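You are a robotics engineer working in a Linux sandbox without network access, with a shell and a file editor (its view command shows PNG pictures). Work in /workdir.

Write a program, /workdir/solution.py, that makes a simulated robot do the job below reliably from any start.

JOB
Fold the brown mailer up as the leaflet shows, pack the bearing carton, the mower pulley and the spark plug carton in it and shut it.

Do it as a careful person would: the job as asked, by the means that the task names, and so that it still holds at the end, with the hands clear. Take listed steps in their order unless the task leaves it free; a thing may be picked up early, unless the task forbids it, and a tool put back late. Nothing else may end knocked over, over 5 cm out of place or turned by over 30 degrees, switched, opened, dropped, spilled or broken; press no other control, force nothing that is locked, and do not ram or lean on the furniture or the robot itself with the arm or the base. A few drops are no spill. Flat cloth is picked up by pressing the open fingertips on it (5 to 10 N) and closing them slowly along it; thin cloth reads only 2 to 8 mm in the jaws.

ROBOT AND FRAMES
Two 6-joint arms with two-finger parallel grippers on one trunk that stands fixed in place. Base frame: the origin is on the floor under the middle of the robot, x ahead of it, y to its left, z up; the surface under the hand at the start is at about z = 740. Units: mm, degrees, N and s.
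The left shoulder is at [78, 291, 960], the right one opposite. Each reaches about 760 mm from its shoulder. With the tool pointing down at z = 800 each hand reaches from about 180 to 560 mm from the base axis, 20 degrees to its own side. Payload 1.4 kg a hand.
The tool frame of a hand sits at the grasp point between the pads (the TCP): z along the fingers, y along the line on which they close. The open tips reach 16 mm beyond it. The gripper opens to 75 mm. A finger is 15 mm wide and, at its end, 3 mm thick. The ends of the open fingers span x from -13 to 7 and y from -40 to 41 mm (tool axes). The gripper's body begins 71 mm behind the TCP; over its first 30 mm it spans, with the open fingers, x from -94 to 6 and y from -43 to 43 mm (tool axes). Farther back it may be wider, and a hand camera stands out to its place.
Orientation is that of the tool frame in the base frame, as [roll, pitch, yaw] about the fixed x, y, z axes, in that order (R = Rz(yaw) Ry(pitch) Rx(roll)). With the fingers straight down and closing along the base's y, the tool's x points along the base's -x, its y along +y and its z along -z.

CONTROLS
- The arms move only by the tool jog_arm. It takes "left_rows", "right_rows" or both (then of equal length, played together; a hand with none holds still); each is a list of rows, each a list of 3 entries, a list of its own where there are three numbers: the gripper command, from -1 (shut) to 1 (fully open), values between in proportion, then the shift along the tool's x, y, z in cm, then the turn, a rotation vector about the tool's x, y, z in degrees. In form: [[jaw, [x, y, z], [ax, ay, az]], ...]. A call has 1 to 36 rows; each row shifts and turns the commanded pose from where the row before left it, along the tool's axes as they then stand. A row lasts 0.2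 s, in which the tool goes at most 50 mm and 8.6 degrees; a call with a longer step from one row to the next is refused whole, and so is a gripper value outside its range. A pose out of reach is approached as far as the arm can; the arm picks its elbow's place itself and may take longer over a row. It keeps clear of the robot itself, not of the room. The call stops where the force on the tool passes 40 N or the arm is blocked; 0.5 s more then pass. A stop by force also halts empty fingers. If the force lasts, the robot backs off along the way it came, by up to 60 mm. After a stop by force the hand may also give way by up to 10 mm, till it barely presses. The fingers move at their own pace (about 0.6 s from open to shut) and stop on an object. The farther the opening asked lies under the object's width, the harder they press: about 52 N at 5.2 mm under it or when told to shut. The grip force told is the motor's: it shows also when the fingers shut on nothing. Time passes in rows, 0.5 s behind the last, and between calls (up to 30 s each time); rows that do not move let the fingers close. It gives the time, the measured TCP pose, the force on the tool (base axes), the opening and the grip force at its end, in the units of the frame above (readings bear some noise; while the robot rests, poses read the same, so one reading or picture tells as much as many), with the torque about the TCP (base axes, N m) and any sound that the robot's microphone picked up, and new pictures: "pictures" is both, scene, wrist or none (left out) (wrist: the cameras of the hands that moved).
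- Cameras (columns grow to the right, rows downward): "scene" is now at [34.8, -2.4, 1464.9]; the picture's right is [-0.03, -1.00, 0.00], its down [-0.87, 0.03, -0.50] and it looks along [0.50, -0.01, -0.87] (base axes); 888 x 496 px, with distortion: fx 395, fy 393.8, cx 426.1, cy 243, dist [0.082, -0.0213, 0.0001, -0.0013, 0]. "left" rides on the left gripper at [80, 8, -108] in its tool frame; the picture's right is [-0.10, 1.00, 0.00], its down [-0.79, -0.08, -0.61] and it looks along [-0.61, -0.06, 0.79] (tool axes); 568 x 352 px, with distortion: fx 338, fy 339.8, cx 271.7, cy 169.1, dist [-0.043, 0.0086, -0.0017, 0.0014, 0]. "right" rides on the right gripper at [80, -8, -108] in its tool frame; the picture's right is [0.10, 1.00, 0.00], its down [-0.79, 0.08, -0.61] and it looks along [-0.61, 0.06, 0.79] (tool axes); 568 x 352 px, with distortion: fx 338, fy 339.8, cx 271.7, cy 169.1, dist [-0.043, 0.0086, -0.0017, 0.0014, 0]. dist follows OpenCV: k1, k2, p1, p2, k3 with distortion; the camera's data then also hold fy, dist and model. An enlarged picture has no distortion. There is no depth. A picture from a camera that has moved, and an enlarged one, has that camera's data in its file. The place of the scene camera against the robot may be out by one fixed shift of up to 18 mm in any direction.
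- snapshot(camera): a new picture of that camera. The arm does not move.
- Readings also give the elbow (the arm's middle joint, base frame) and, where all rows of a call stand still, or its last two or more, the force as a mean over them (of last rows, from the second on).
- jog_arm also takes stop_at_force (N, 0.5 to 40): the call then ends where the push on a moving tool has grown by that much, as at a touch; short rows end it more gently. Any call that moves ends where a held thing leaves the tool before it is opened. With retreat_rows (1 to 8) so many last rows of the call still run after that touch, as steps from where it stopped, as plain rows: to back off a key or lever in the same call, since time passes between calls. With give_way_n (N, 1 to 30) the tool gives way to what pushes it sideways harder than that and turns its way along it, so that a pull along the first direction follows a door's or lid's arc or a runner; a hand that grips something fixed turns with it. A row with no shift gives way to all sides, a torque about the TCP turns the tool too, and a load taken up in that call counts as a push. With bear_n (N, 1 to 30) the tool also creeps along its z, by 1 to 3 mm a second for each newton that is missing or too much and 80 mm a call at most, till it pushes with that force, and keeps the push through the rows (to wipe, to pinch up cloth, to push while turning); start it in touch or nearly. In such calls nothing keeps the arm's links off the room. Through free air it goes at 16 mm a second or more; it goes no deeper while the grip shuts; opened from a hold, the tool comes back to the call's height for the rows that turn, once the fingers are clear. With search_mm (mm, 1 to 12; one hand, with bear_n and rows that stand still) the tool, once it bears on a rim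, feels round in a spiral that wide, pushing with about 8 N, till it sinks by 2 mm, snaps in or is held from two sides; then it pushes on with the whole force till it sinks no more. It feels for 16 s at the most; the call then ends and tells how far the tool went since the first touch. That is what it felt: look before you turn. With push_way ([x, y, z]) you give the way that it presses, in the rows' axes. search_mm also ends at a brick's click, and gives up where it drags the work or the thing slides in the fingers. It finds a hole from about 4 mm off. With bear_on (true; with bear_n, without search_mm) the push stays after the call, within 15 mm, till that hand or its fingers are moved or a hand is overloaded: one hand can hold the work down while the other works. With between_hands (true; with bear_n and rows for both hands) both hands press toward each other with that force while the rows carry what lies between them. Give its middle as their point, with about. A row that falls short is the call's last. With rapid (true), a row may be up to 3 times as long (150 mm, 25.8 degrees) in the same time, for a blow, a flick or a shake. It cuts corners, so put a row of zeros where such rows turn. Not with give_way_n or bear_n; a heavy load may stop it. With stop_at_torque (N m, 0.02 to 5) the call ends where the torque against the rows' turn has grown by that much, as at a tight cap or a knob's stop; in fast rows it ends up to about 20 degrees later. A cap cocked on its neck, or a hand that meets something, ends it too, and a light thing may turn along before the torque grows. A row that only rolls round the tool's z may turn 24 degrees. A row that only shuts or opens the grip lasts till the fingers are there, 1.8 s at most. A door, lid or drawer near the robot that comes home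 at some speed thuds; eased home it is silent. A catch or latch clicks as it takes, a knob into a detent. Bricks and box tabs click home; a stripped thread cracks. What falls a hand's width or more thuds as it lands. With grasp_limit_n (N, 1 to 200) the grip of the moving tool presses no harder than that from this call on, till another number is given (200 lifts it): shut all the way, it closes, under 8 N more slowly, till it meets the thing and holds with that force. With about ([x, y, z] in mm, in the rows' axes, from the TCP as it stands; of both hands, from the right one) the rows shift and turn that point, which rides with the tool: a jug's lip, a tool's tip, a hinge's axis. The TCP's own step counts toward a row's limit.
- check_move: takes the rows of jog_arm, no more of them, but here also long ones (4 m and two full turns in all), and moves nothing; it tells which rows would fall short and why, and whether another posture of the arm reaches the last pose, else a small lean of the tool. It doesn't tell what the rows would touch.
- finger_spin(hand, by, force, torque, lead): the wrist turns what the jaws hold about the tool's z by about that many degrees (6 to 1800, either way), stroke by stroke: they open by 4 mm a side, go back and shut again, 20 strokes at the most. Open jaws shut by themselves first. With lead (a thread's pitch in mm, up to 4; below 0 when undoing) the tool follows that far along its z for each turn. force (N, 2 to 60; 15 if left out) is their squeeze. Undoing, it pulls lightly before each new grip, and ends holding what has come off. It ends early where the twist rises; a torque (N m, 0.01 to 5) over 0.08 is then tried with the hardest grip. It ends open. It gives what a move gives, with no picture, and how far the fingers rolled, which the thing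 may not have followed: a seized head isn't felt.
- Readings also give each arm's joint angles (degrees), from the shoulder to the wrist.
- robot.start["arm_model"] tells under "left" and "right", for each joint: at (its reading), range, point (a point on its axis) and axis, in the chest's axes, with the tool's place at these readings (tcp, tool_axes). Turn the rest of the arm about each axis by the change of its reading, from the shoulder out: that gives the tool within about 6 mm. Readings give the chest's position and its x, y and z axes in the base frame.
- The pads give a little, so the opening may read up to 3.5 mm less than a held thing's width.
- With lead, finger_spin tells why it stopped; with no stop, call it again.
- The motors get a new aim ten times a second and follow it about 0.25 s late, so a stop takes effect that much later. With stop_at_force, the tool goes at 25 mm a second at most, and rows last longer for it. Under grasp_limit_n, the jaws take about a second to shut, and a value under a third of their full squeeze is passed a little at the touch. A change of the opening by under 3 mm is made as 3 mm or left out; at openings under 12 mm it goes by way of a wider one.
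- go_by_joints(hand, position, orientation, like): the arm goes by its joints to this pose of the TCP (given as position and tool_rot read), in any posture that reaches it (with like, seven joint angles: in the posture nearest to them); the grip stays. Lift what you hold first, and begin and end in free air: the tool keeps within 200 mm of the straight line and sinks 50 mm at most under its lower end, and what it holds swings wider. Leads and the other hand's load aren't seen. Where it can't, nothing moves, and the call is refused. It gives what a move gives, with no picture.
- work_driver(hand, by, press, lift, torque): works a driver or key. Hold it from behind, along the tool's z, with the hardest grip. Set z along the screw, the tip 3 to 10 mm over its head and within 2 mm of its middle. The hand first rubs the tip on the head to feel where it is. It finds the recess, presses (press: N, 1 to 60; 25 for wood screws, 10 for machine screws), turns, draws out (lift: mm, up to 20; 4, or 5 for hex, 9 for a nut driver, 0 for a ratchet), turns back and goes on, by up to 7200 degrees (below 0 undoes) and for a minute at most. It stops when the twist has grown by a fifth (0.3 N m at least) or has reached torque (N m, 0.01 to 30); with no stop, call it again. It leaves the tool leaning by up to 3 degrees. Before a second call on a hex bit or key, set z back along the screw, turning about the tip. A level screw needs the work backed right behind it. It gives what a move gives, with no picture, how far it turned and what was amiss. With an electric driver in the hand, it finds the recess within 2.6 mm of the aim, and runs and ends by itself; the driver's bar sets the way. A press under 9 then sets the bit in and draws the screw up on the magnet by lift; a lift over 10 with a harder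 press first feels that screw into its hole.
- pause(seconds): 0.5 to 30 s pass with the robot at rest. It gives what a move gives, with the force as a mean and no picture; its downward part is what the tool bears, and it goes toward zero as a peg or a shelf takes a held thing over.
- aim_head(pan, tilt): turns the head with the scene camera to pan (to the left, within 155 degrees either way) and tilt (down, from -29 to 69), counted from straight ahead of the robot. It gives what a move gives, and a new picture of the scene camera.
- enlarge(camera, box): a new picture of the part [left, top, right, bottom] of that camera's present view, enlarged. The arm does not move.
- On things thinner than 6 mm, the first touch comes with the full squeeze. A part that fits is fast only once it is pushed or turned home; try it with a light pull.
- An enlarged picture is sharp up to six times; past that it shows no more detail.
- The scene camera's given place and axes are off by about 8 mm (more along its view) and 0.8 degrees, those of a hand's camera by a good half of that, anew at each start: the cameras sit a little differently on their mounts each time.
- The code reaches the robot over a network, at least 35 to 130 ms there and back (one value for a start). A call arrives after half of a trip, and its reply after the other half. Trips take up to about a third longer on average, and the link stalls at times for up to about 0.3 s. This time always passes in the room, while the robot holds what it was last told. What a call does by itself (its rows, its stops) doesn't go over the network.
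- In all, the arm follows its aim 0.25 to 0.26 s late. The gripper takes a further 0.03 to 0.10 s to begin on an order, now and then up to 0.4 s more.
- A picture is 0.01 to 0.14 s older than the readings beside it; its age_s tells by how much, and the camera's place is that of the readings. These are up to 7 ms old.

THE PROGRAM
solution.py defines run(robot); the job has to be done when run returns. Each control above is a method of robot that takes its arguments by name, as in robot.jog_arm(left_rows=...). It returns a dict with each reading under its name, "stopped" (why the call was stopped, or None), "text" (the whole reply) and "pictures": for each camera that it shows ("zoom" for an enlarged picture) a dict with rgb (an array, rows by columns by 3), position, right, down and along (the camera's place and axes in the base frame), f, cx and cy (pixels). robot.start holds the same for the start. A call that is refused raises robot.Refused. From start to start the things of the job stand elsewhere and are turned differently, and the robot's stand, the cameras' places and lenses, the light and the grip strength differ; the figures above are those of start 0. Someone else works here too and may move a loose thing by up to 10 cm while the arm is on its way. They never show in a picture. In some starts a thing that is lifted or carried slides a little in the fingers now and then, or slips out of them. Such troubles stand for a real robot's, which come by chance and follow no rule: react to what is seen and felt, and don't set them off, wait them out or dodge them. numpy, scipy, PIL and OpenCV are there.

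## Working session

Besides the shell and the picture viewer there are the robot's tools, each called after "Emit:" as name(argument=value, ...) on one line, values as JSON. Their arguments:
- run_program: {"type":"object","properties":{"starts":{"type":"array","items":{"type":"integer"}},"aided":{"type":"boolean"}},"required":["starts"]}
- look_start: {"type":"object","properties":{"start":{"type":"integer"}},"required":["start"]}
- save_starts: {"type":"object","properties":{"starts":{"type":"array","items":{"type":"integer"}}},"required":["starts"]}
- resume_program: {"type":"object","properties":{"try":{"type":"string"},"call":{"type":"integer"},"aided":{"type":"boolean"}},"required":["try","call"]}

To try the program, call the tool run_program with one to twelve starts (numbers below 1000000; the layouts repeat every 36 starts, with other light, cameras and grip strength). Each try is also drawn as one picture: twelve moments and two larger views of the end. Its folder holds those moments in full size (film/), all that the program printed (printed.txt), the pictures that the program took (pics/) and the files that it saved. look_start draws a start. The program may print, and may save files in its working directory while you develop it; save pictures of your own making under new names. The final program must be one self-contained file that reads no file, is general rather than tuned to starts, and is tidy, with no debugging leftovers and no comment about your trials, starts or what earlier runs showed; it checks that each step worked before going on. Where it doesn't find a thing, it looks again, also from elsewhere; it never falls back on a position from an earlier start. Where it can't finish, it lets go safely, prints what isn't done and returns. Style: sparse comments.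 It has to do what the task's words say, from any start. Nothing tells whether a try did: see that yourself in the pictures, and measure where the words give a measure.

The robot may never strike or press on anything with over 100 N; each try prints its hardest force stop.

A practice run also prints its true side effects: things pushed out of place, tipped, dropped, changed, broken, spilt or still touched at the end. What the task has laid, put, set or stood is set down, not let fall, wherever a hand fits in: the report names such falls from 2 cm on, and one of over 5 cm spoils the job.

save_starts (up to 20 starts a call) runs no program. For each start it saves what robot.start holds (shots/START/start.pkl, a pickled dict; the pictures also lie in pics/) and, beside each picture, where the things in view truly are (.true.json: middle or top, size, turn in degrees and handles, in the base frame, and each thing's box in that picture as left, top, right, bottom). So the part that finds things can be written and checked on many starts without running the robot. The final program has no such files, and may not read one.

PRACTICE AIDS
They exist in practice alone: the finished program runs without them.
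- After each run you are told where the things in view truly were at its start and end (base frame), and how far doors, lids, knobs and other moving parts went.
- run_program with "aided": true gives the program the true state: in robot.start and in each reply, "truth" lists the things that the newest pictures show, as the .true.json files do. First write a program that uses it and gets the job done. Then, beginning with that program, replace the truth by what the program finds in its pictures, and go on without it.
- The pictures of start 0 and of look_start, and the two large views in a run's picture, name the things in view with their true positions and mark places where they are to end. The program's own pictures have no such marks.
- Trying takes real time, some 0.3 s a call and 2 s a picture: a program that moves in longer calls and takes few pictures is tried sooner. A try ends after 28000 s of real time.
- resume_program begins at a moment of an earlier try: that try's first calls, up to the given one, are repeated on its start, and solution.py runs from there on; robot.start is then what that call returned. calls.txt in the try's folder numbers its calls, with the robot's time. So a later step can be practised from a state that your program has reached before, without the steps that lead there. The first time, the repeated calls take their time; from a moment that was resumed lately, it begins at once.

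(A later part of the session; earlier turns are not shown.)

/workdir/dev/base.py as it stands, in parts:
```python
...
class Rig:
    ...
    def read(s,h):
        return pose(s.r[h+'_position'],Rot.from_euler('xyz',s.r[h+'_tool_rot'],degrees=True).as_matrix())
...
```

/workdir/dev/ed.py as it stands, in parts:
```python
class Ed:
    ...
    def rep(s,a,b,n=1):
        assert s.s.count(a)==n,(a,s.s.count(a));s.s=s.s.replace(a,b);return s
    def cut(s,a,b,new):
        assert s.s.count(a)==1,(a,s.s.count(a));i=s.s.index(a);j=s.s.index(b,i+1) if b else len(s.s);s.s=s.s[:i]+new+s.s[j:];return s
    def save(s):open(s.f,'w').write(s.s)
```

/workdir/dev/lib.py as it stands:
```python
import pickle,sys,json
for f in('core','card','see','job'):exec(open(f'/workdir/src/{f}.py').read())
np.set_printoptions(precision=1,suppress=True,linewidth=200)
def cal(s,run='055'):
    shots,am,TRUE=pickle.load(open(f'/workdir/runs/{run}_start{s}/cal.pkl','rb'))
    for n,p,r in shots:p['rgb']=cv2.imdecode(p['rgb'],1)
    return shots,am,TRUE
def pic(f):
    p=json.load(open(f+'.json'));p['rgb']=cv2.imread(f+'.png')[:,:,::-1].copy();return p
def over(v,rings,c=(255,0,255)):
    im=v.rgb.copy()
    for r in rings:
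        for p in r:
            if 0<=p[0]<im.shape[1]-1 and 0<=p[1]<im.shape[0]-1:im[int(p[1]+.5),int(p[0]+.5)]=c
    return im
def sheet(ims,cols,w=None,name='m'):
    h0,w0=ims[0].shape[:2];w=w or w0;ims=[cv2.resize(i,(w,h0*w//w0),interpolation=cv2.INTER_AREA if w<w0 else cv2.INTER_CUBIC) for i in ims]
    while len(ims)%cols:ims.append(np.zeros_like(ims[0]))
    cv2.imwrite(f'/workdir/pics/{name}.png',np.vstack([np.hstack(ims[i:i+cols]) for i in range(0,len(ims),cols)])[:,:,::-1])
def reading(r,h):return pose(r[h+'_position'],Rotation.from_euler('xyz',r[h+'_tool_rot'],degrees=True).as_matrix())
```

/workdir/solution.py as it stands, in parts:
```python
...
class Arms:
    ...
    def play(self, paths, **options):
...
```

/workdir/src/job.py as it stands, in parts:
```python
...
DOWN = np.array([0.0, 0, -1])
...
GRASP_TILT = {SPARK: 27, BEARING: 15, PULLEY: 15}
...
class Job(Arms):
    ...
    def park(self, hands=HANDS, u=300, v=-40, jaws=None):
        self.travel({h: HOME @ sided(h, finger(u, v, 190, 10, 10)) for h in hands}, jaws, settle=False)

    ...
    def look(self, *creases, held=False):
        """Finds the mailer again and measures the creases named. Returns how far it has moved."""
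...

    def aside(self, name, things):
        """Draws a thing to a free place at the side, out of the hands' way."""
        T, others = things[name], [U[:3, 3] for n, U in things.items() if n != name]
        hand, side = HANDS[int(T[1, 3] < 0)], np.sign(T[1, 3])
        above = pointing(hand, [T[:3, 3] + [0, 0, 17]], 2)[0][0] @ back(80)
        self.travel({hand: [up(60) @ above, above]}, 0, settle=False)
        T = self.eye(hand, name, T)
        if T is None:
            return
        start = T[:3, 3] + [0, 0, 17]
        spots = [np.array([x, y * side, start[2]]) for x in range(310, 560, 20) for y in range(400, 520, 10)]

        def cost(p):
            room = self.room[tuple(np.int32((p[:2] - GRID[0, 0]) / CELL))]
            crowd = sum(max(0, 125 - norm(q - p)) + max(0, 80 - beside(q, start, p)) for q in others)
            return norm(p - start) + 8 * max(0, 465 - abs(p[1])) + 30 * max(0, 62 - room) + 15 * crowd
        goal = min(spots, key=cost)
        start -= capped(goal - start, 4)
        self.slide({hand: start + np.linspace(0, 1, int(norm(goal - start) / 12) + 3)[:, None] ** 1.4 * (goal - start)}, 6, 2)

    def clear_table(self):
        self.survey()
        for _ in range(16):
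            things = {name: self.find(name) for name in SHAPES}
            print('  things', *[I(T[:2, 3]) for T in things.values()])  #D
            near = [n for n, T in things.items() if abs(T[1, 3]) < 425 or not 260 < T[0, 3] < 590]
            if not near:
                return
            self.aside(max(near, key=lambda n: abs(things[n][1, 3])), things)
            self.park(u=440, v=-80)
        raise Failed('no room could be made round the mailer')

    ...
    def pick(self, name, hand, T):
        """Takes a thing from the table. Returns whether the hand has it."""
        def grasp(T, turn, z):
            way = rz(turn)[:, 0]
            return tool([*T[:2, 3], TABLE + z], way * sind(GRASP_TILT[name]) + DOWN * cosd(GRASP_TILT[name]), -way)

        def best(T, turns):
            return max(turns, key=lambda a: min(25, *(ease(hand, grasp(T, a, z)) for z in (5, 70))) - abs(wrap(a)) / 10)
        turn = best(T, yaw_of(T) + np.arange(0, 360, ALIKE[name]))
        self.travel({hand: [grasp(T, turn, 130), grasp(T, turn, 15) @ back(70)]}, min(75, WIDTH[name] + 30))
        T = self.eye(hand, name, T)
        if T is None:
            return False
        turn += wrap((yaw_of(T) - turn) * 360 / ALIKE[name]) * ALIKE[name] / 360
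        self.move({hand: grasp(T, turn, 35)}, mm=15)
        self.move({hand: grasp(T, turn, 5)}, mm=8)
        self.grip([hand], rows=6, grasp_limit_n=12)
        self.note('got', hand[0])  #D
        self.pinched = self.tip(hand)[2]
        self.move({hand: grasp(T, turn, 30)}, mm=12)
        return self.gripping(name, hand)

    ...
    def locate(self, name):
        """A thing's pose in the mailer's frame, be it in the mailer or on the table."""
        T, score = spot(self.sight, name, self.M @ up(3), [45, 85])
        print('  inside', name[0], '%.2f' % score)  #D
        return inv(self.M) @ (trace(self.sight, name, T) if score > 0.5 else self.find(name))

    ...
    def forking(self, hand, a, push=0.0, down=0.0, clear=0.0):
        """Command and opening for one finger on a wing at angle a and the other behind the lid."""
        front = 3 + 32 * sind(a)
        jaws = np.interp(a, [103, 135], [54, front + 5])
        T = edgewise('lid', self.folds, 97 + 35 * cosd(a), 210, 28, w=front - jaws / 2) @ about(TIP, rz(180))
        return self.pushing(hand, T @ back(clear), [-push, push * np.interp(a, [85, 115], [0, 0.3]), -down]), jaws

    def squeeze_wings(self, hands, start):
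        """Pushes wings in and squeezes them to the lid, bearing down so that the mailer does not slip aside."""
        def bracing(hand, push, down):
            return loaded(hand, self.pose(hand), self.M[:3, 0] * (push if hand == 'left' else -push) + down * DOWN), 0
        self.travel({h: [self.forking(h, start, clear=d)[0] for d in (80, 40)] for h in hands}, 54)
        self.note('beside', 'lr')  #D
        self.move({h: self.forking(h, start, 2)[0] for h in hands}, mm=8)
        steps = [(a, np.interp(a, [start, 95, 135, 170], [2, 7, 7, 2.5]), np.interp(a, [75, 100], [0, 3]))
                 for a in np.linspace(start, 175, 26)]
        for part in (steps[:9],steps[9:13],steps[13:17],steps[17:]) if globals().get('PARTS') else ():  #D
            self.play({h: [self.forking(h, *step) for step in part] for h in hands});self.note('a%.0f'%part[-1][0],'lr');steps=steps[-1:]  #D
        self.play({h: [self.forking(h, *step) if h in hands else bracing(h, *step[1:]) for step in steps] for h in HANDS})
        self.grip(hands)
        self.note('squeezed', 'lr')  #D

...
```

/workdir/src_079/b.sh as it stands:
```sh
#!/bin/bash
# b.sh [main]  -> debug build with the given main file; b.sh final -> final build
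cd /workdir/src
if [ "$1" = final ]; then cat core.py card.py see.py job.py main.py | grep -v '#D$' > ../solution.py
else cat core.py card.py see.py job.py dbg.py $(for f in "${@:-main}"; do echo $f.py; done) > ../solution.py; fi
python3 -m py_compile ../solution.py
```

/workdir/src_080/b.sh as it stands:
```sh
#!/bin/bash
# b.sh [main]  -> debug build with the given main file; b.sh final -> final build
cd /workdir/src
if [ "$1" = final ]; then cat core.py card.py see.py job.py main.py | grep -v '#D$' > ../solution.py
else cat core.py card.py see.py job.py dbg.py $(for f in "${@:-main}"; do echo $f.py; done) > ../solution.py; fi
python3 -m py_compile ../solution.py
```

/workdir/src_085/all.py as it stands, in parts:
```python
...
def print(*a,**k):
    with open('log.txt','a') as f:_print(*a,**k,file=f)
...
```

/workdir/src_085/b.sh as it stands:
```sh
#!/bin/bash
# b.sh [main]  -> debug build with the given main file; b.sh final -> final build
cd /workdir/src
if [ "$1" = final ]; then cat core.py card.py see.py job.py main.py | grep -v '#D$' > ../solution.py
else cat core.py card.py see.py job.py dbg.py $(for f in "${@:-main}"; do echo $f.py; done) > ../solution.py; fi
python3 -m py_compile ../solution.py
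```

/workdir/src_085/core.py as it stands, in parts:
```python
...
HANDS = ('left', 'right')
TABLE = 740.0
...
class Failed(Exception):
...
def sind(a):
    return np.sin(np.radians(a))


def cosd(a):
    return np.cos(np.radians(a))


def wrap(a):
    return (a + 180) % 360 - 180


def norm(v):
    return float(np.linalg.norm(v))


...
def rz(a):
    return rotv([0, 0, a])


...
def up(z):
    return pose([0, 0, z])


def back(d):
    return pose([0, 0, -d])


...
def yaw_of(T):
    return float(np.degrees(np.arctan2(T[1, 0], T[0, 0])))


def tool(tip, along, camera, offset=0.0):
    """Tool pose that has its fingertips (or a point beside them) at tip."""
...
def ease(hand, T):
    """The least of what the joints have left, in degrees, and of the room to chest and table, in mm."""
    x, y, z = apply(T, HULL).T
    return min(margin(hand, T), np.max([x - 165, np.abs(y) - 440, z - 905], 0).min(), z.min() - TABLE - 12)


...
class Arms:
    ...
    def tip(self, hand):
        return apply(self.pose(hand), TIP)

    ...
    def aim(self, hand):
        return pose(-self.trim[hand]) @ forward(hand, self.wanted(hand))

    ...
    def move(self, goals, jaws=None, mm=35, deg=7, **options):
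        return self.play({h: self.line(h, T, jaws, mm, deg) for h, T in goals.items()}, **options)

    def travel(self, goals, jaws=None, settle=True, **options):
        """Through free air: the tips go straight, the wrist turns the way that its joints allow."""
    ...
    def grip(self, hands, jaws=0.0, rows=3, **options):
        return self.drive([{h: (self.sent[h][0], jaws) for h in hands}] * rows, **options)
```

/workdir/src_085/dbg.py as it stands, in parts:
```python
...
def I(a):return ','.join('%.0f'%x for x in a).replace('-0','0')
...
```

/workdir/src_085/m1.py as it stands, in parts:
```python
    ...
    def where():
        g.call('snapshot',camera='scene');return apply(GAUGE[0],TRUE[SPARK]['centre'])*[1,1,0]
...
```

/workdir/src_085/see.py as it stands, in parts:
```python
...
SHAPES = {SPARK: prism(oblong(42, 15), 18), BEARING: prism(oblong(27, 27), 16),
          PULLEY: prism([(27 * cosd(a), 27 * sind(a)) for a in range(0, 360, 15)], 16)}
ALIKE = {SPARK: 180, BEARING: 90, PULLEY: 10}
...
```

Emit:
resume_program(try="085_start120", call=69, aided=true)

```text
start 120: the program ran to its end; ended at 113 s after 28 calls; force stops 0; side effects: none; picture: runs/088_start120/film.png
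truly, at the start (base frame, mm): brown mailer middle [451.0, -38.0, 741.0], turned -122.0 degrees; bearing carton middle [418.0, 362.0, 748.0], turned -17.0 degrees; brown mailer inside top [454.0, -40.0, 743.0], turned -122.0 degrees; mower pulley middle [528.0, -384.0, 748.0], turned -104.0 degrees; spark plug carton middle [711.0, 186.0, 749.0], turned 78.0 degrees; brown mailer left front ear middle [438.0, 129.0, 741.0], turned to -0.0 degrees (shut 90.0, open 0.0); brown mailer front wall middle [366.0, 15.0, 741.0], turned to 0.0 degrees (shut 90.0, open 0.0); brown mailer right front ear middle [296.0, -101.0, 741.0], turned to -0.0 degrees (shut 90.0, open 0.0); brown mailer left outer wall middle [526.0, 83.0, 741.0], turned to 0.0 degrees (shut 90.0, open 0.0); brown mailer left wall top middle [545.0, 114.0, 741.0], turned to 0.0 degrees (shut 90.0, open 0.0); brown mailer left inner wall middle [564.0, 145.0, 741.0], turned to 0.0 degrees (shut 90.0, open 0.0); brown mailer right wall top middle [357.0, -190.0, 741.0], turned to 0.0 degrees (shut 90.0, open 0.0); brown mailer right outer wall middle [376.0, -159.0, 741.0], turned to 0.0 degrees (shut 90.0, open 0.0); brown mailer right inner wall middle [338.0, -221.0, 741.0], turned to 0.0 degrees (shut 90.0, open 0.0); brown mailer left back ear middle [606.0, 25.0, 741.0], turned to 0.0 degrees (shut 90.0, open 0.0); brown mailer right back ear middle [464.0, -205.0, 741.0], turned to 0.0 degrees (shut 90.0, open 0.0)
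truly, at the end (base frame, mm): brown mailer middle [371.0, -3.0, 742.0], turned -94.0 degrees; bearing carton middle [418.0, 465.0, 748.0], turned -2.0 degrees; brown mailer inside top [375.0, -3.0, 743.0], turned -94.0 degrees; mower pulley middle [524.0, -481.0, 748.0], turned -115.0 degrees; spark plug carton middle [564.0, 466.0, 749.0], turned 106.0 degrees; brown mailer left inner wall middle [386.0, 212.0, 741.0], turned to 0.0 degrees (shut 90.0, open 0.0); brown mailer left wall top middle [384.0, 175.0, 742.0], turned to -0.0 degrees (shut 90.0, open 0.0); brown mailer right inner wall middle [355.0, -218.0, 742.0], turned to 0.0 degrees (shut 90.0, open 0.0); brown mailer right wall top middle [358.0, -181.0, 742.0], turned to -0.0 degrees (shut 90.0, open 0.0); brown mailer left outer wall middle [381.0, 139.0, 742.0], turned to 0.0 degrees (shut 90.0, open 0.0); brown mailer right outer wall middle [361.0, -145.0, 742.0], turned to 0.0 degrees (shut 90.0, open 0.0); brown mailer right back ear middle [459.0, -145.0, 742.0], turned to 0.0 degrees (shut 90.0, open 0.0); brown mailer left front ear middle [282.0, 139.0, 742.0], turned to 0.0 degrees (shut 90.0, open 0.0); brown mailer left back ear middle [479.0, 125.0, 742.0], turned to 0.0 degrees (shut 90.0, open 0.0); brown mailer right front ear middle [263.0, -130.0, 742.0], turned to 0.0 degrees (shut 90.0, open 0.0); brown mailer right lid wing middle [561.0, -139.0, 742.0], turned to 0.0 degrees (shut 90.0, open 0.0)
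truly, parts that move: brown mailer left front ear turns from 90 (shut) to 0 (open) degrees: -0 at the start, -0 to -0 on the way, 0 at the end; brown mailer front wall turns from 90 (shut) to 0 (open) degrees: 0 at the start, 0 to 0 on the way, 0 at the end; brown mailer right front ear turns from 90 (shut) to 0 (open) degrees: -0 at the start, -0 to -0 on the way, 0 at the end; brown mailer left outer wall turns from 90 (shut) to 0 (open) degrees: 0 at the start, 0 to 0 on the way, 0 at the end; brown mailer left wall top turns from 90 (shut) to 0 (open) degrees: 0 at the start, -0.1 to 0 on the way, -0 at the end; brown mailer left inner wall turns from 90 (shut) to 0 (open) degrees: 0 at the start, 0 to 0.1 on the way, 0 at the end; brown mailer right wall top turns from 90 (shut) to 0 (open) degrees: 0 at the start, 0 to 0 on the way, -0 at the end; brown mailer right outer wall turns from 90 (shut) to 0 (open) degrees: 0 at the start, 0 to 0 on the way, 0 at the end
FAILED in x test end
```

```bash
cd /workdir; cat runs/088_start120/log.txt
```

```text
  saw 452,-31,-121 e0,0,0 0.99
  saw 452,-31,-121 e18,58,-18 0.30
  saw 400,0,-103 e0,1,0 0.99
  saw 381,3,-96 e0,1,0 1.00
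  saw 372,3,-93 e-1,1,0 0.99
square #95 112s (1,-1,1,0/0)
FAILED test end
end #96 112s (1,-1,1,0/0)
final {'ri': 0, 'rt': 0, 'rbe': 0, 'ro': 0, 'rw': 0, 'lfe': 0, 'rfe': 0, 'li': 0, 'lt': 0, 'lo': 0, 'lbe': 0}
  items spark -481,160,9 bearing -470,14,8 mower 466,186,8
```

View /workdir/pics/m.png

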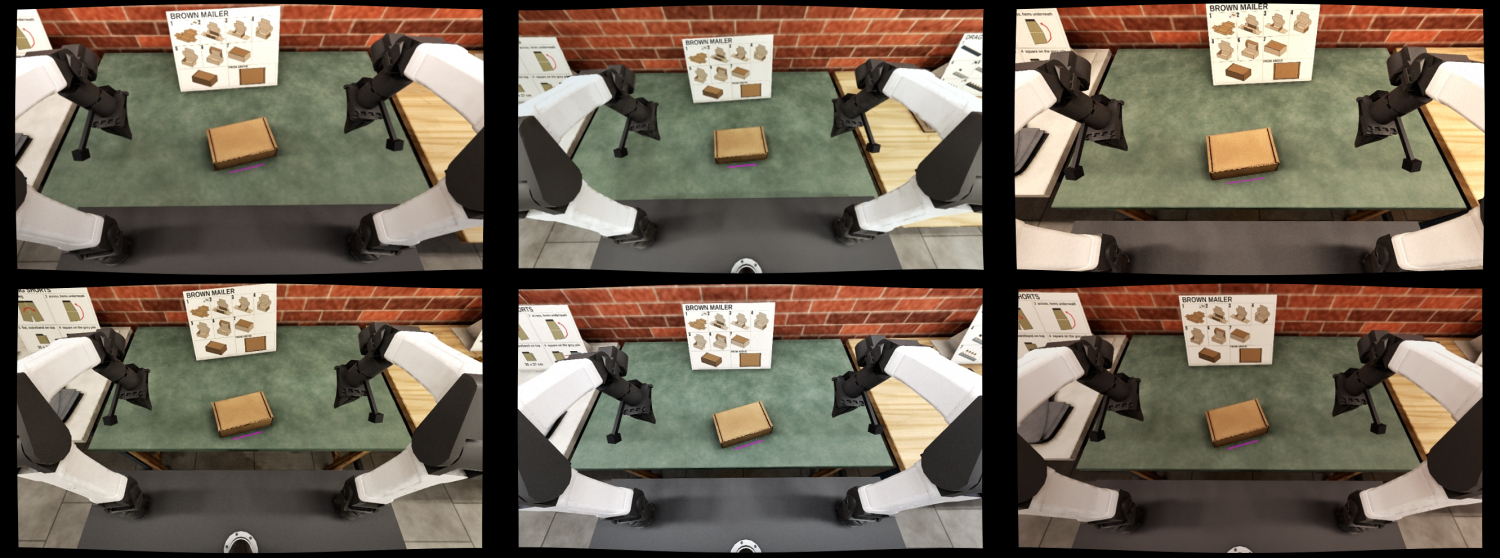

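```bash
cd /workdir; for d in runs/085_start*; do echo "== $d $(grep -c '^missed' $d/log.txt) missed; $(grep -c '^squeeze ' $d/log.txt) earlifts; flipped $(grep -c '^flipped' $d/log.txt); tilt $(grep -c '^tilt' $d/log.txt); squeezed $(grep -c '^squeezed' $d/log.txt); ironed $(grep -c '^ironed' $d/log.txt); got $(grep -c '^got' $d/log.txt); wings $(grep -c '^wings' $d/log.txt); pressed $(grep -c '^pressed' $d/log.txt); lowshare $(grep -E '^  saw' $d/log.txt | awk '$4<0.45' | wc -l)"; grep '>>' $d/log.txt | grep -v 'heard' | sed 's/[0-9]\+/N/g' | cut -c1-90 | sort | uniq -c | sort -rn | head -4; done
```

```text
== runs/085_start108 0 missed; 4 earlifts; flipped 4; tilt 4; squeezed 7; ironed 2; got 3; wings 1; pressed 1; lowshare 0
      2  >> stopped in row N (right hand): the held thing left the tool
      2  >> stopped in row N (left hand): the held thing left the tool
== runs/085_start109 0 missed; 5 earlifts; flipped 4; tilt 4; squeezed 4; ironed 2; got 3; wings 1; pressed 1; lowshare 5
      2  >> stopped in row N (right hand): the held thing left the tool
      1  >> stopped in row N (left hand): the held thing left the tool
== runs/085_start110 0 missed; 4 earlifts; flipped 4; tilt 4; squeezed 3; ironed 2; got 3; wings 1; pressed 1; lowshare 1
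      3  >> stopped in row N (right hand): the held thing left the tool
      3  >> stopped in row N (left hand): the held thing left the tool
== runs/085_start112 0 missed; 4 earlifts; flipped 4; tilt 4; squeezed 3; ironed 2; got 3; wings 1; pressed 1; lowshare 2
      3  >> stopped in row N (left hand): the held thing left the tool
== runs/085_start113 0 missed; 6 earlifts; flipped 4; tilt 4; squeezed 4; ironed 2; got 3; wings 1; pressed 1; lowshare 1
      4  >> stopped in row N (right hand): the held thing left the tool
== runs/085_start114 0 missed; 7 earlifts; flipped 4; tilt 5; squeezed 3; ironed 2; got 3; wings 1; pressed 1; lowshare 2
      4  >> stopped in row N (right hand): the held thing left the tool
      2  >> stopped in row N (left hand): the held thing left the tool
== runs/085_start115 0 missed; 4 earlifts; flipped 4; tilt 4; squeezed 3; ironed 2; got 3; wings 1; pressed 1; lowshare 0
      2  >> stopped in row N (right hand): the held thing left the tool
      1  >> stopped in row N (left hand): the held thing left the tool
== runs/085_start117 0 missed; 5 earlifts; flipped 4; tilt 4; squeezed 3; ironed 2; got 3; wings 1; pressed 1; lowshare 0
      2  >> stopped in row N (right hand): the held thing left the tool
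      1  >> stopped in row N (left hand): the held thing left the tool
== runs/085_start118 0 missed; 4 earlifts; flipped 5; tilt 4; squeezed 6; ironed 2; got 6; wings 1; pressed 1; lowshare 1
      5  >> stopped in row N (right hand): the held thing left the tool
      4  >> stopped in row N (left hand): the held thing left the tool
== runs/085_start120 0 missed; 0 earlifts; flipped 0; tilt 0; squeezed 0; ironed 0; got 0; wings 0; pressed 0; lowshare 0
== runs/085_start121 0 missed; 6 earlifts; flipped 4; tilt 4; squeezed 3; ironed 2; got 3; wings 1; pressed 1; lowshare 3
      3  >> stopped in row N (right hand): the held thing left the tool
      1  >> stopped in row N (left hand): the held thing left the tool
== runs/085_start90 0 missed; 4 earlifts; flipped 4; tilt 4; squeezed 4; ironed 2; got 5; wings 1; pressed 1; lowshare 1
     13  >> left hand OOR: row N (row N: the arm can't take that pose from this posture; short by 
      3  >> stopped in row N (right hand): the held thing left the tool
      2  >> stopped in row N (left hand): the arm was blocked
      1  >> left hand OOR: row N (row N: joint N at its end; short by N.N mm and N.N degrees)
```

```bash
cd /workdir; for d in runs/085_start*; do echo "$(basename $d) $(grep -E '^(lowered|out|pressed)' $d/log.txt | cut -c1-135 | sed 's/ e[-0-9,]*//g; s/#[0-9]* [0-9]*s//' | tr '\n' ';') $(tail -2 $d/log.txt | tr '\n' ' ' | sed "s/[' ]//g" | cut -c1-200)"; done
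```

```text
085_start108 lowered  (0,4,0,15/0) L[-59,-17,92 w6] R[24,-10,88 w75] lid=68;out  (0,0,0,0/0) L[-147,-15,107 w16] R[38,15,76 w0] lw=103 lid=79 tuck=99;pressed  (0,-1,0,0/0) L[-45,-46,62 w0] R[39,13,64 w0]; final{ri:90,li:90,rt:89,lt:89,ro:90,rfe:90,lfe:90,lo:90,rbe:90,lbe:90,front:89,rw:103,lw:103,back:91,lid:91,tuck:89}itemsspark0,-7,12bearing-42,2,11mower44,-2,11
085_start109 lowered  (-2,2,1,14/0) L[-63,-23,88 w6] R[23,-13,85 w75] lid=70;out  (1,0,0,0/0) L[-149,-20,106 w16] R[37,16,79 w0] lw=103;pressed  (2,0,0,0/0) L[-44,-44,62 w0] R[39,14,65 w0]; final{ri:88,rt:91,ro:90,rbe:90,rfe:90,rw:103,back:91,lw:103,front:89,li:94,lid:91,lbe:90,lo:90,lt:85,tuck:89,lfe:90}itemsspark1,-5,12bearing-45,3,11mower45,2,11
085_start110 lowered  (0,5,0,11/0) L[-58,-15,89 w6] R[24,-12,86 w75] lid=70;out  (-1,1,0,0/0) L[-143,-24,104 w16] R[40,14,67 w0] lw=103 lid=90 tuck=89;pressed  (0,1,0,0/0) L[-46,-47,63 w0] R[41,14,66 w0]; final{ri:90,rt:90,rfe:90,ro:90,rbe:90,li:86,front:89,lt:93,lo:90,rw:103,lfe:90,lbe:90,lw:103,back:91,lid:91,tuck:89}itemsspark1,-10,12bearing-45,3,11mower43,0,11
085_start112 lowered  (-5,6,0,13/0) L[-64,-17,91 w7] R[21,-9,92 w75] lid=69;out  (-1,1,0,0/0) L[-148,-18,107 w16] R[38,17,78 w0] lw=103 lid=79 tuck=98;pressed  (-1,1,0,0/0) L[-44,-45,63 w0] R[39,15,66 w0]; final{lfe:90,ri:86,li:93,lt:86,rt:93,lo:90,rbe:90,ro:90,rw:103,front:89,rfe:90,lbe:90,lw:103,back:91,lid:91,tuck:89}itemsspark0,-8,12bearing-42,0,11mower43,-2,11
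085_start113 lowered  (-5,0,0,10/0) L[-66,-14,84 w7] R[18,-14,86 w75] lid=72;out  (-1,0,0,0/0) L[-147,-26,110 w16] R[39,15,73 w0] lw=103 lid=84 tuck=95;pressed  (-1,0,0,0/0) L[-45,-47,64 w0] R[39,14,66 w0]; final{ri:90,rbe:90,rt:90,rw:103,ro:90,li:86,lfe:90,lid:91,back:91,lt:93,tuck:89,rfe:90,lo:90,lbe:90,lw:103,front:89}itemsspark1,-7,12bearing-41,3,11mower45,1,11
085_start114 lowered  (-3,6,0,14/0) L[-61,-21,90 w6] R[23,-13,88 w75] lid=70;out  (2,1,0,0/0) L[-147,-18,106 w16] R[40,17,77 w0] lw=103 lid=77;pressed  (2,1,0,0/0) L[-44,-44,62 w0] R[41,15,64 w0]; final{ri:90,rt:89,ro:90,rfe:90,rbe:90,li:90,rw:103,lt:89,front:89,lo:90,back:91,lbe:90,lw:103,lid:91,lfe:90,tuck:89}itemsspark-1,-5,12bearing-43,4,11mower41,2,11
085_start115 lowered  (-3,1,0,14/0) L[-61,-21,91 w7] R[25,-12,88 w75] lid=68;out  (0,1,0,-1/0) L[-147,-13,109 w16] R[37,16,81 w0] lw=103 lid=75;pressed  (0,1,0,0/0) L[-45,-44,63 w0] R[40,13,65 w0]; final{ri:90,rt:89,ro:90,rfe:90,li:93,rbe:90,lt:86,lo:90,lfe:90,rw:103,front:89,lbe:90,lw:103,back:91,lid:91,tuck:89}itemsspark0,-11,12bearing-44,1,11mower41,0,11
085_start117 lowered  (-4,2,1,11/0) L[-59,-16,89 w7] R[19,-12,88 w75] lid=69;out  (0,0,0,0/0) L[-142,-25,110 w16] R[38,17,81 w0] lw=103 lid=76;pressed  (0,0,0,0/0) L[-41,-46,62 w0] R[40,15,65 w0]; final{ri:88,rt:91,rbe:90,ro:90,lfe:90,rw:103,rfe:90,li:94,lt:85,lo:90,front:89,back:91,lbe:90,lid:91,tuck:89,lw:103}itemsspark-1,-7,12bearing-43,1,11mower42,1,11
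085_start118 lowered  (-1,7,0,15/0) L[-60,-17,90 w7] R[24,-9,91 w75] lid=70;out  (0,-1,0,-1/0) L[-146,-20,107 w16] R[38,17,76 w0] lw=103 lid=78;pressed  (0,-1,0,-1/0) L[-44,-47,63 w0] R[40,14,64 w0]; final{li:86,lt:93,lo:90,lfe:90,lbe:90,ri:91,rfe:90,rt:89,lw:103,ro:90,front:89,rbe:90,back:91,lid:91,tuck:89,rw:103}itemsspark2,-14,12bearing-42,3,11mower45,0,11
085_start120  final{ri:0,rt:0,rbe:0,ro:0,rw:0,lfe:0,rfe:0,li:0,front:0,lo:0,lt:0,back:0,lbe:0,lid:0,tuck:0,lw:0}itemsspark-481,159,9bearing-470,13,8mower466,185,8
085_start121 lowered  (-3,3,0,16/0) L[-64,-22,90 w7] R[23,-11,87 w75] lid=69;out  (0,0,0,0/0) L[-150,-11,110 w16] R[37,15,76 w0] lw=103 lid=80 tuck=98;pressed  (0,0,0,0/0) L[-42,-44,65 w0] R[39,13,65 w0]; final{lfe:90,tuck:89,lw:103,front:89,lid:91,lt:94,li:86,lo:90,lbe:90,back:91,rw:103,rfe:90,rbe:90,ro:90,rt:89,ri:91}itemsspark2,-8,12bearing-45,2,11mower46,0,11
085_start90 lowered  (-2,6,0,6/0) L[-67,-4,82 w6] R[15,-13,86 w75] lid=72;out  (-1,0,0,1/0) L[-147,-23,97 w16] R[39,15,78 w0] lw=103 lid=79;pressed  (0,0,0,0/0) L[-43,-41,64 w0] R[41,13,66 w0]; final{li:87,lfe:90,ri:88,lt:92,rt:91,lo:90,ro:90,rbe:90,rfe:90,lbe:90,front:89,rw:103,back:91,lw:103,lid:91,tuck:89}itemsspark-1,-14,12bearing-49,1,11mower47,1,11
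```

```bash
cd /workdir; awk '/== the left side/,/== packing/' runs/085_start90/log.txt | cut -c1-170; echo; awk '/== the left side/,/== packing/' runs/085_start118/log.txt | cut -c1-150 | grep -v -E 'inside|saw'
```

```text
== the left side #499 755s (-1,2,0,1/0)
  saw 392,-9,-89 e0,-2,-1 0.78
  inside s 0.07
  spot s 432,480 0.70
  at s -480,47 525
  eye s 0,3 0.77
got #509 768s (0,2,0,1/0) L[-486,50,4 e-3,3,-1 w29]
  saw 392,-9,-89 e0,-1,-1 0.78
over #515 778s (0,1,0,1/0) L[1,-3,91 e1,0,1 w29]
  saw 391,-9,-89 e0,-2,-1 0.54
slid #520 782s (0,2,0,1/0) L[-2,-3,12 e-2,0,2 w29]
down #522 783s (0,2,0,1/0) L[-1,-4,8 e-3,-1,3 w29]
  items spark -1,-10,12 bearing -516,174,8 mower 443,99,8
  saw 391,-9,-89 e0,-2,-1 0.76
  inside s 0.80
  at s -2,-5 17
  inside b 0.18
  spot b 364,-580 0.24
  spot b 556,516 0.77
  at b -520,170 557
 >> left hand OOR: row 10 (row 10: joint 4 at its end; short by 5.0 mm and 1.0 degrees)
  eye b 7,6 0.44
 >> left hand OOR: row 8 (row 8: the arm can't take that pose from this posture; short by 7.0 mm and 0.0 degrees)
 >> left hand OOR: row 6 (row 6: the arm can't take that pose from this posture; short by 7.0 mm and 0.0 degrees)
got #540 807s (0,2,0,1/0) L[-546,194,21 e-20,18,9 w0]
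 >> left hand OOR: row 1 (row 1: the arm can't take that pose from this posture; short by 31.0 mm and 1.0 degrees)
 >> stopped in row 9 (left hand): the arm was blocked
  items spark -1,-10,12 bearing -510,180,8 mower 443,99,8
  saw 391,-9,-89 e0,-2,-1 0.77
  inside s 0.80
  at s -2,0 17
  inside b 0.18
  spot b 504,-452 0.30
  spot b 564,512 0.80
  at b -514,175 552
 >> left hand OOR: row 10 (row 10: the arm can't take that pose from this posture; short by 7.0 mm and 2.0 degrees)
  eye b 18,11 0.53
 >> left hand OOR: row 5 (row 5: the arm can't take that pose from this posture; short by 5.0 mm and 0.0 degrees)
 >> left hand OOR: row 1 (row 1: the arm can't take that pose from this posture; short by 20.0 mm and 1.0 degrees)
 >> left hand OOR: row 3 (row 3: the arm can't take that pose from this posture; short by 8.0 mm and 0.0 degrees)
 >> left hand OOR: row 1 (row 1: the arm can't take that pose from this posture; short by 25.0 mm and 1.0 degrees)
 >> left hand OOR: row 1 (row 1: the arm can't take that pose from this posture; short by 17.0 mm and 1.0 degrees)
 >> left hand OOR: row 1 (row 1: the arm can't take that pose from this posture; short by 30.0 mm and 1.0 degrees)
got #561 833s (0,2,0,1/0) L[-523,184,22 e-5,10,-49 w0]
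 >> left hand OOR: row 1 (row 1: the arm can't take that pose from this posture; short by 6.0 mm and 0.0 degrees)
 >> left hand OOR: row 1 (row 1: the arm can't take that pose from this posture; short by 21.0 mm and 1.0 degrees)
 >> left hand OOR: row 1 (row 1: the arm can't take that pose from this posture; short by 22.0 mm and 1.0 degrees)
 >> stopped in row 9 (left hand): the arm was blocked
  items spark -1,-10,12 bearing -357,46,8 mower 443,99,8
  saw 390,-9,-89 e0,-3,-1 0.74
  inside s 0.77
  at s -2,0 17
  inside b 0.19
  spot b 432,352 0.51
  at b -360,44 398
  eye b 2,0 0.66
got #577 851s (0,3,0,1/0) L[-360,50,9 e0,5,4 w54]
  saw 390,-9,-89 e0,-3,-1 0.77
over #584 862s (0,3,0,1/0) L[-59,3,87 e-1,-1,-3 w54]
  saw 391,-9,-89 e0,-3,-1 0.57
slid #589 866s (0,3,0,1/0) L[-41,5,18 e1,1,2 w54]
down #591 868s (0,3,0,1/0) L[-41,5,18 e2,2,8 w54]
  items spark -1,-10,12 bearing -47,3,11 mower 443,99,8
  saw 391,-9,-89 e0,-3,-1 0.76
  inside s 0.67
  at s 0,0 16
  inside b 0.75
  at b -48,6 76
  inside m 0.29
  spot m 500,-452 0.81
  at m 438,105 465
  eye m 2,-4 0.82
got #605 886s (0,3,0,1/0) R[443,108,7 e1,1,2 w53]
  saw 390,-9,-89 e0,-3,-1 0.75
over #612 896s (0,3,0,1/0) R[60,4,89 e2,0,-1 w53]
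  saw 393,-9,-89 e0,-1,-1 0.60
slid #617 900s (0,1,0,1/0) R[43,5,17 e1,1,3 w53]
down #619 901s (0,1,0,1/0) R[44,4,15 e3,1,7 w53]
  items spark -1,-10,12 bearing -47,3,11 mower 47,7,11
  saw 391,-9,-89 e0,-2,-1 0.77
  inside s 0.67
  at s 0,-1 16
  inside b 0.75
  at b -48,6 75
  inside m 0.74
  at m 47,8 74
== packing #627 910s (0,2,0,1/0)

== the left side #547 808s (0,0,0,-1/0)
  spot s 448,480 0.58
  at s -487,51 514
  eye s 1,1 0.81
got #557 819s (0,2,0,-1/0) L[-488,54,7 e1,2,2 w29]
over #564 827s (0,2,0,-1/0) L[2,-3,91 e3,0,1 w29]
slid #569 830s (0,2,0,0/0) L[4,-3,17 e4,0,3 w29]
down #571 831s (0,2,0,0/0) L[1,-4,11 e5,-1,3 w29]
  items spark 2,-8,12 bearing -527,149,8 mower 452,158,8
  at s 2,3 17
  spot b 384,572 0.23
  spot b 552,516 0.84
  at b -526,153 553
  eye b 4,2 0.74
got #589 852s (0,2,0,-1/0) L[-529,155,4 e-1,-2,-1 w54]
 >> stopped in row 12 (left hand): the held thing left the tool
  items spark 2,-8,12 bearing -421,88,8 mower 452,158,8
  at s 2,3 18
  spot b 488,408 0.42
  spot b 488,408 0.83
  at b -420,91 456
  eye b 2,1 0.69
got #608 878s (0,2,0,-1/0) L[-422,92,4 e-1,-2,-1 w54]
over #614 886s (0,2,0,-1/0) L[-58,3,89 e0,-1,-1 w54]
slid #619 890s (0,2,0,-1/0) L[-47,7,16 e-5,3,5 w54]
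down #621 891s (1,2,0,-1/0) L[-45,7,16 e-8,6,11 w54]
  items spark 2,-8,12 bearing -43,8,11 mower 451,158,8
  at s 3,-6 18
  at b -43,11 70
  spot m 548,-472 0.79
  at m 452,158 479
  eye m -2,-4 0.79
got #637 911s (1,2,0,0/0) R[458,157,5 e1,1,0 w53]
 >> stopped in row 8 (right hand): the held thing left the tool
  items spark 2,-8,12 bearing -43,8,11 mower 422,128,8
  at s 3,-8 18
  at b -44,9 71
  spot m 516,-436 0.40
  spot m 516,-444 0.83
  at m 423,125 450
  eye m -1,-4 0.77
got #657 938s (0,0,0,-1/0) R[428,125,11 e2,1,7 w52]
 >> stopped in row 8 (right hand): the held thing left the tool
  items spark 2,-8,12 bearing -43,8,11 mower 382,90,8
  at s 3,3 18
  at b -44,10 71
  spot m 480,-400 0.49
  at m 383,88 410
  eye m -1,-4 0.79
got #674 962s (0,0,0,-1/0) R[388,88,4 e2,0,-1 w53]
over #680 971s (0,1,0,-1/0) R[58,4,90 e0,1,0 w53]
slid #685 975s (1,-1,0,-1/0) R[42,5,12 e0,1,1 w52]
down #687 976s (1,-1,0,-1/0) R[41,5,12 e0,2,8 w52]
  items spark 1,-8,12 bearing -43,8,11 mower 43,7,11
  at s 2,3 17
  at b -44,10 71
  at m 43,8 70
== packing #695 985s (0,1,0,-1/0)
```

```bash
cd /workdir; grep -E 'things|items' runs/085_start90/log.txt | head -8; python3 - <<'E'
exec(open('/workdir/dev/lib.py').read())
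def grasp(name,p,turn,z):
    way=rz(turn)[:,0]
    return tool([*p,TABLE+z],way*sind(GRASP_TILT[name])+DOWN*cosd(GRASP_TILT[name]),-way)
for name in SHAPES:
    print(name,'worst-yaw ease; cols y=300..580')
    for x in range(260,680,40):
        row=[]
        for y in range(300,600,40):
            w=min(max(min(ease('left',T) for T in [grasp(name,(x,y),a,5),grasp(name,(x,y),a,70),grasp(name,(x,y),a,130),grasp(name,(x,y),a,15)@back(70)]) for a in y0+np.arange(0,360,ALIKE[name])) for y0 in range(0,ALIKE[name],15))
            row.append(w)
        print(x,' '.join('%4.0f'%r for r in row))
E
```

```text
  things 420,364 662,195 501,-446
  things 433,472 662,194 501,-446
  things 433,472 555,512 501,-446
  items spark -1,-10,12 bearing -516,174,8 mower 443,99,8
  items spark -1,-10,12 bearing -510,180,8 mower 443,99,8
  items spark -1,-10,12 bearing -357,46,8 mower 443,99,8
  items spark -1,-10,12 bearing -47,3,11 mower 443,99,8
  items spark -1,-10,12 bearing -47,3,11 mower 47,7,11
spark plug carton worst-yaw ease; cols y=300..580
260  -60  -59  -55  -55  -40  -27  -22    2
300  -27  -27  -27  -27  -25  -15    3    8
340    2    2    2    2    2   12   13   12
380   10   17   11   16   15   14   20   17
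420   11   18   14   15   19   14   17   15
460   12   19   17   15   19   14    8    6
500   13   16   15   10   11    8   -5  -11
540    4    8    7   -1   -5  -11  -11  -11
580  -12  -11  -11  -11  -11  -11  -11  -11
620  -11  -11  -11  -11  -11  -11  -11  -11
660  -11  -11  -11  -11  -11  -11  -11  -11
bearing carton worst-yaw ease; cols y=300..580
260    1    1   20   20   26   20   25   26
300   19   25   23   23   24   30   31   37
340   32   32   34   35   36   37   38   35
380   40   41   40   40   39   37   36   32
420   38   39   38   37   36   33   31   28
460   34   35   34   33   32   29   25   21
500   29   30   29   27   25   22   16   -1
540   22   23   22   18   15    4  -11  -11
580    0   -0  -11  -11  -11  -11  -11  -11
620  -11  -11  -11  -11  -11  -11  -11  -11
660  -11  -11  -11  -11  -11  -11  -11  -11
mower pulley worst-yaw ease; cols y=300..580
260   20   21   23   27   32   37   43   43
300   29   30   31   35   39   43   43   42
340   37   37   39   41   45   44   42   40
380   44   45   44   44   43   41   39   37
420   43   43   42   41   40   38   36   32
460   39   39   39   37   36   34   30   26
500   35   34   34   32   30   27   22    8
540   28   27   26   24   21   10  -11  -11
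580   10    8    2  -11  -11  -11  -11  -11
620  -11  -11  -11  -11  -11  -11  -11  -11
660  -11  -11  -11  -11  -11  -11  -11  -11
```

```bash
cd /workdir; cat > dev/e.py <<'E'
exec(open('/workdir/dev/ed.py').read())
e=Ed('job.py')
e.rep('''    def aside(self, name, things):
        """Draws a thing to a free place at the side, out of the hands' way."""
''','''    def draw_thing(self, name, things, dislike):
        """Draws a thing to a free place on its side of the table, the one that is least disliked."""
''')
e.rep("for y in range(400, 520, 10)]","for y in range(320, 520, 10)]")
e.rep("return norm(p - start) + 8 * max(0, 465 - abs(p[1])) + 30 * max(0, 62 - room) + 15 * crowd",
      "return norm(p - start) + dislike(p[0], abs(p[1])) + 30 * max(0, 62 - room) + 15 * crowd")
e.rep('''            self.aside(max(near, key=lambda n: abs(things[n][1, 3])), things)
''','''            outermost = max(near, key=lambda n: abs(things[n][1, 3]))
            self.draw_thing(outermost, things, lambda x, y: 8 * max(0, 465 - y) + 5000 * (y < 435))
''')
e.cut('''        def grasp(T, turn, z):
            way = rz(turn)''','''        self.travel({hand: [grasp(T, turn, 130)''','''        def grasp(T, turn, z):
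            way = rz(turn)[:, 0]
            return tool([*T[:2, 3], TABLE + z], way * sind(GRASP_TILT[name]) + DOWN * cosd(GRASP_TILT[name]), -way)
        eases = {a: min(25, *(ease(hand, grasp(T, a, z)) for z in (5, 70, 130)))
                 for a in yaw_of(T) + np.arange(0, 360, ALIKE[name])}
        turn = max(eases, key=lambda a: eases[a] - abs(wrap(a)) / 10)
        if eases[turn] < 4:
            things = {n: self.M @ self.locate(n) for n in SHAPES}
            self.draw_thing(name, things, lambda x, y: 5 * norm([x - 430, y - 380]))
            return False
''')
e.save()
E
python3 dev/e.py; cat > src/p.py <<'E'
def _fb(self):
    for name in SHAPES:
        for _ in range(4):
            self.look();T=self.M@self.locate(name);hand=HANDS[int(T[1,3]<0)];print(name,I([*T[:2,3],yaw_of(T)]))
            ok=self.pick(name,hand,T);print('pick',ok)
            if ok:self.move({hand:up(-25)@self.aim(hand)},mm=8)
            self.grip([hand], 75, 3, grasp_limit_n=200)
            self.travel({hand: up(max(0, TABLE + 110 - self.tip(hand)[2])) @ self.aim(hand)}, settle=False)
            self.park([hand]);self.where()
            if ok:break
    raise Failed('test end')
STEPS=STEPS[:2]+(('x',_fb),)
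E
src/b.sh r main p all && echo ok
```

```text
ok
```

Emit:
resume_program(try="085_start120", call=69, aided=true)

```text
start 120: the program ran to its end; ended at 153 s after 65 calls; force stops 0; side effects: none; picture: runs/089_start120/film.png
truly, at the start (base frame, mm): brown mailer middle [451.0, -38.0, 741.0], turned -122.0 degrees; bearing carton middle [418.0, 362.0, 748.0], turned -17.0 degrees; brown mailer inside top [454.0, -40.0, 743.0], turned -122.0 degrees; mower pulley middle [528.0, -384.0, 748.0], turned -104.0 degrees; spark plug carton middle [711.0, 186.0, 749.0], turned 78.0 degrees; brown mailer left front ear middle [438.0, 129.0, 741.0], turned to -0.0 degrees (shut 90.0, open 0.0); brown mailer front wall middle [366.0, 15.0, 741.0], turned to 0.0 degrees (shut 90.0, open 0.0); brown mailer right front ear middle [296.0, -101.0, 741.0], turned to -0.0 degrees (shut 90.0, open 0.0); brown mailer left outer wall middle [526.0, 83.0, 741.0], turned to 0.0 degrees (shut 90.0, open 0.0); brown mailer left wall top middle [545.0, 114.0, 741.0], turned to 0.0 degrees (shut 90.0, open 0.0); brown mailer left inner wall middle [564.0, 145.0, 741.0], turned to 0.0 degrees (shut 90.0, open 0.0); brown mailer right wall top middle [357.0, -190.0, 741.0], turned to 0.0 degrees (shut 90.0, open 0.0); brown mailer right outer wall middle [376.0, -159.0, 741.0], turned to 0.0 degrees (shut 90.0, open 0.0); brown mailer right inner wall middle [338.0, -221.0, 741.0], turned to 0.0 degrees (shut 90.0, open 0.0); brown mailer left back ear middle [606.0, 25.0, 741.0], turned to 0.0 degrees (shut 90.0, open 0.0); brown mailer right back ear middle [464.0, -205.0, 741.0], turned to 0.0 degrees (shut 90.0, open 0.0)
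truly, at the end (base frame, mm): brown mailer middle [451.0, -38.0, 741.0], turned -122.0 degrees; bearing carton middle [417.0, 466.0, 748.0], turned -2.0 degrees; brown mailer inside top [454.0, -40.0, 743.0], turned -122.0 degrees; mower pulley middle [525.0, -482.0, 748.0], turned -107.0 degrees; spark plug carton middle [460.0, 345.0, 749.0], turned 93.0 degrees; brown mailer right inner wall middle [338.0, -221.0, 741.0], turned to 0.0 degrees (shut 90.0, open 0.0); brown mailer right wall top middle [357.0, -190.0, 741.0], turned to 0.0 degrees (shut 90.0, open 0.0); brown mailer right outer wall middle [376.0, -159.0, 741.0], turned to 0.0 degrees (shut 90.0, open 0.0); brown mailer right back ear middle [464.0, -205.0, 741.0], turned to 0.0 degrees (shut 90.0, open 0.0); brown mailer left front ear middle [438.0, 129.0, 741.0], turned to -0.0 degrees (shut 90.0, open 0.0); brown mailer right front ear middle [296.0, -101.0, 741.0], turned to -0.0 degrees (shut 90.0, open 0.0); brown mailer right lid wing middle [556.0, -247.0, 741.0], turned to 0.0 degrees (shut 90.0, open 0.0); brown mailer left inner wall middle [564.0, 145.0, 741.0], turned to 0.0 degrees (shut 90.0, open 0.0); brown mailer left wall top middle [545.0, 114.0, 741.0], turned to 0.0 degrees (shut 90.0, open 0.0); brown mailer left outer wall middle [526.0, 83.0, 741.0], turned to 0.0 degrees (shut 90.0, open 0.0); brown mailer front wall middle [366.0, 15.0, 741.0], turned to 0.0 degrees (shut 90.0, open 0.0)
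truly, parts that move: brown mailer left front ear turns from 90 (shut) to 0 (open) degrees: -0 at the start, -0 to -0 on the way, -0 at the end; brown mailer front wall turns from 90 (shut) to 0 (open) degrees: 0 at the start, 0 to 0 on the way, 0 at the end; brown mailer right front ear turns from 90 (shut) to 0 (open) degrees: -0 at the start, -0 to -0 on the way, -0 at the end; brown mailer left outer wall turns from 90 (shut) to 0 (open) degrees: 0 at the start, 0 to 0 on the way, 0 at the end; brown mailer left wall top turns from 90 (shut) to 0 (open) degrees: 0 at the start, 0 to 0 on the way, 0 at the end; brown mailer left inner wall turns from 90 (shut) to 0 (open) degrees: 0 at the start, 0 to 0 on the way, 0 at the end; brown mailer right wall top turns from 90 (shut) to 0 (open) degrees: 0 at the start, 0 to 0 on the way, 0 at the end; brown mailer right outer wall turns from 90 (shut) to 0 (open) degrees: 0 at the start, 0 to 0 on the way, 0 at the end
FAILED in x test end
```

```bash
cd /workdir; cat runs/089_start120/log.txt | cut -c1-150
```

```text
  saw 452,-31,-121 e0,0,0 0.99
  inside s 0.02
  spot s 560,480 0.84
spark plug carton 559,474,107
  inside s 0.02
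  spot s 560,480 0.84
  inside b -0.09
  spot b 412,476 0.81
  inside m -0.07
  spot m 532,-476 0.80
  eye s -6,0 0.74
pick False
  items spark -329,-196,9 bearing -409,-295,8 mower 337,297,8
  saw 452,-31,-121 e0,0,0 0.99
  inside s 0.02
  spot s 456,356 0.71
spark plug carton 456,352,94
  eye s -3,-1 0.73
got #96 110s (0,0,0,0/0) L[-327,-196,5 e1,0,0 w29]
pick True
  items spark -330,-195,9 bearing -409,-295,8 mower 337,297,8
  saw 452,-31,-121 e0,0,0 0.99
  inside b -0.09
  spot b 412,476 0.76
bearing carton 413,471,-3
  eye b -5,0 0.58
got #110 127s (0,0,0,0/0) L[-409,-296,5 e0,0,0 w54]
pick True
  items spark -330,-195,9 bearing -409,-296,8 mower 337,297,8
  saw 452,-31,-121 e0,0,0 0.99
  inside m -0.07
  spot m 532,-476 0.80
mower pulley 532,-471,0
  eye m -1,-1 0.78
got #126 146s (0,0,0,0/0) R[340,295,12 e2,1,8 w52]
pick True
  items spark -330,-195,9 bearing -409,-296,8 mower 337,298,8
FAILED test end
end #133 153s (0,0,0,0/0)
final {'ri': 0, 'rt': 0, 'rbe': 0, 'ro': 0, 'rw': 0, 'lfe': 0, 'rfe': 0, 'li': 0, 'lt': 0, 'lo': 0, 'lbe': 0, 'front': 0, 'tuck': 0, 'lid': 0}
  items spark -330,-195,9 bearing -409,-296,8 mower 337,298,8
```

```bash
cd /workdir; python3 - <<'E'
exec(open('/workdir/dev/ed.py').read())
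e=Ed('job.py')
e.cut("        for part in (steps[:9]","        self.play({h: [self.forking(h, *step) if h in hands","")
e.save()
e=Ed('see.py');e.s=e.s.rstrip('\n')+'\n';e.save()
E
src/b.sh final && wc solution.py && python3 -m pyflakes solution.py 2>&1 | head; grep -n -E "note\(|print\(|#D|truth|open\(" solution.py; awk 'length>125' solution.py | wc -l; rm -rf src_090; cp -r src src_090
```

```text
 1565  9561 74929 solution.py
python3.13: No module named pyflakes
1563:            print(f'Stopped: {trouble}. Not done:', ', '.join(name for name, _ in STEPS[i:]))
1565:    print('The mailer is folded, packed and shut.')
8
```

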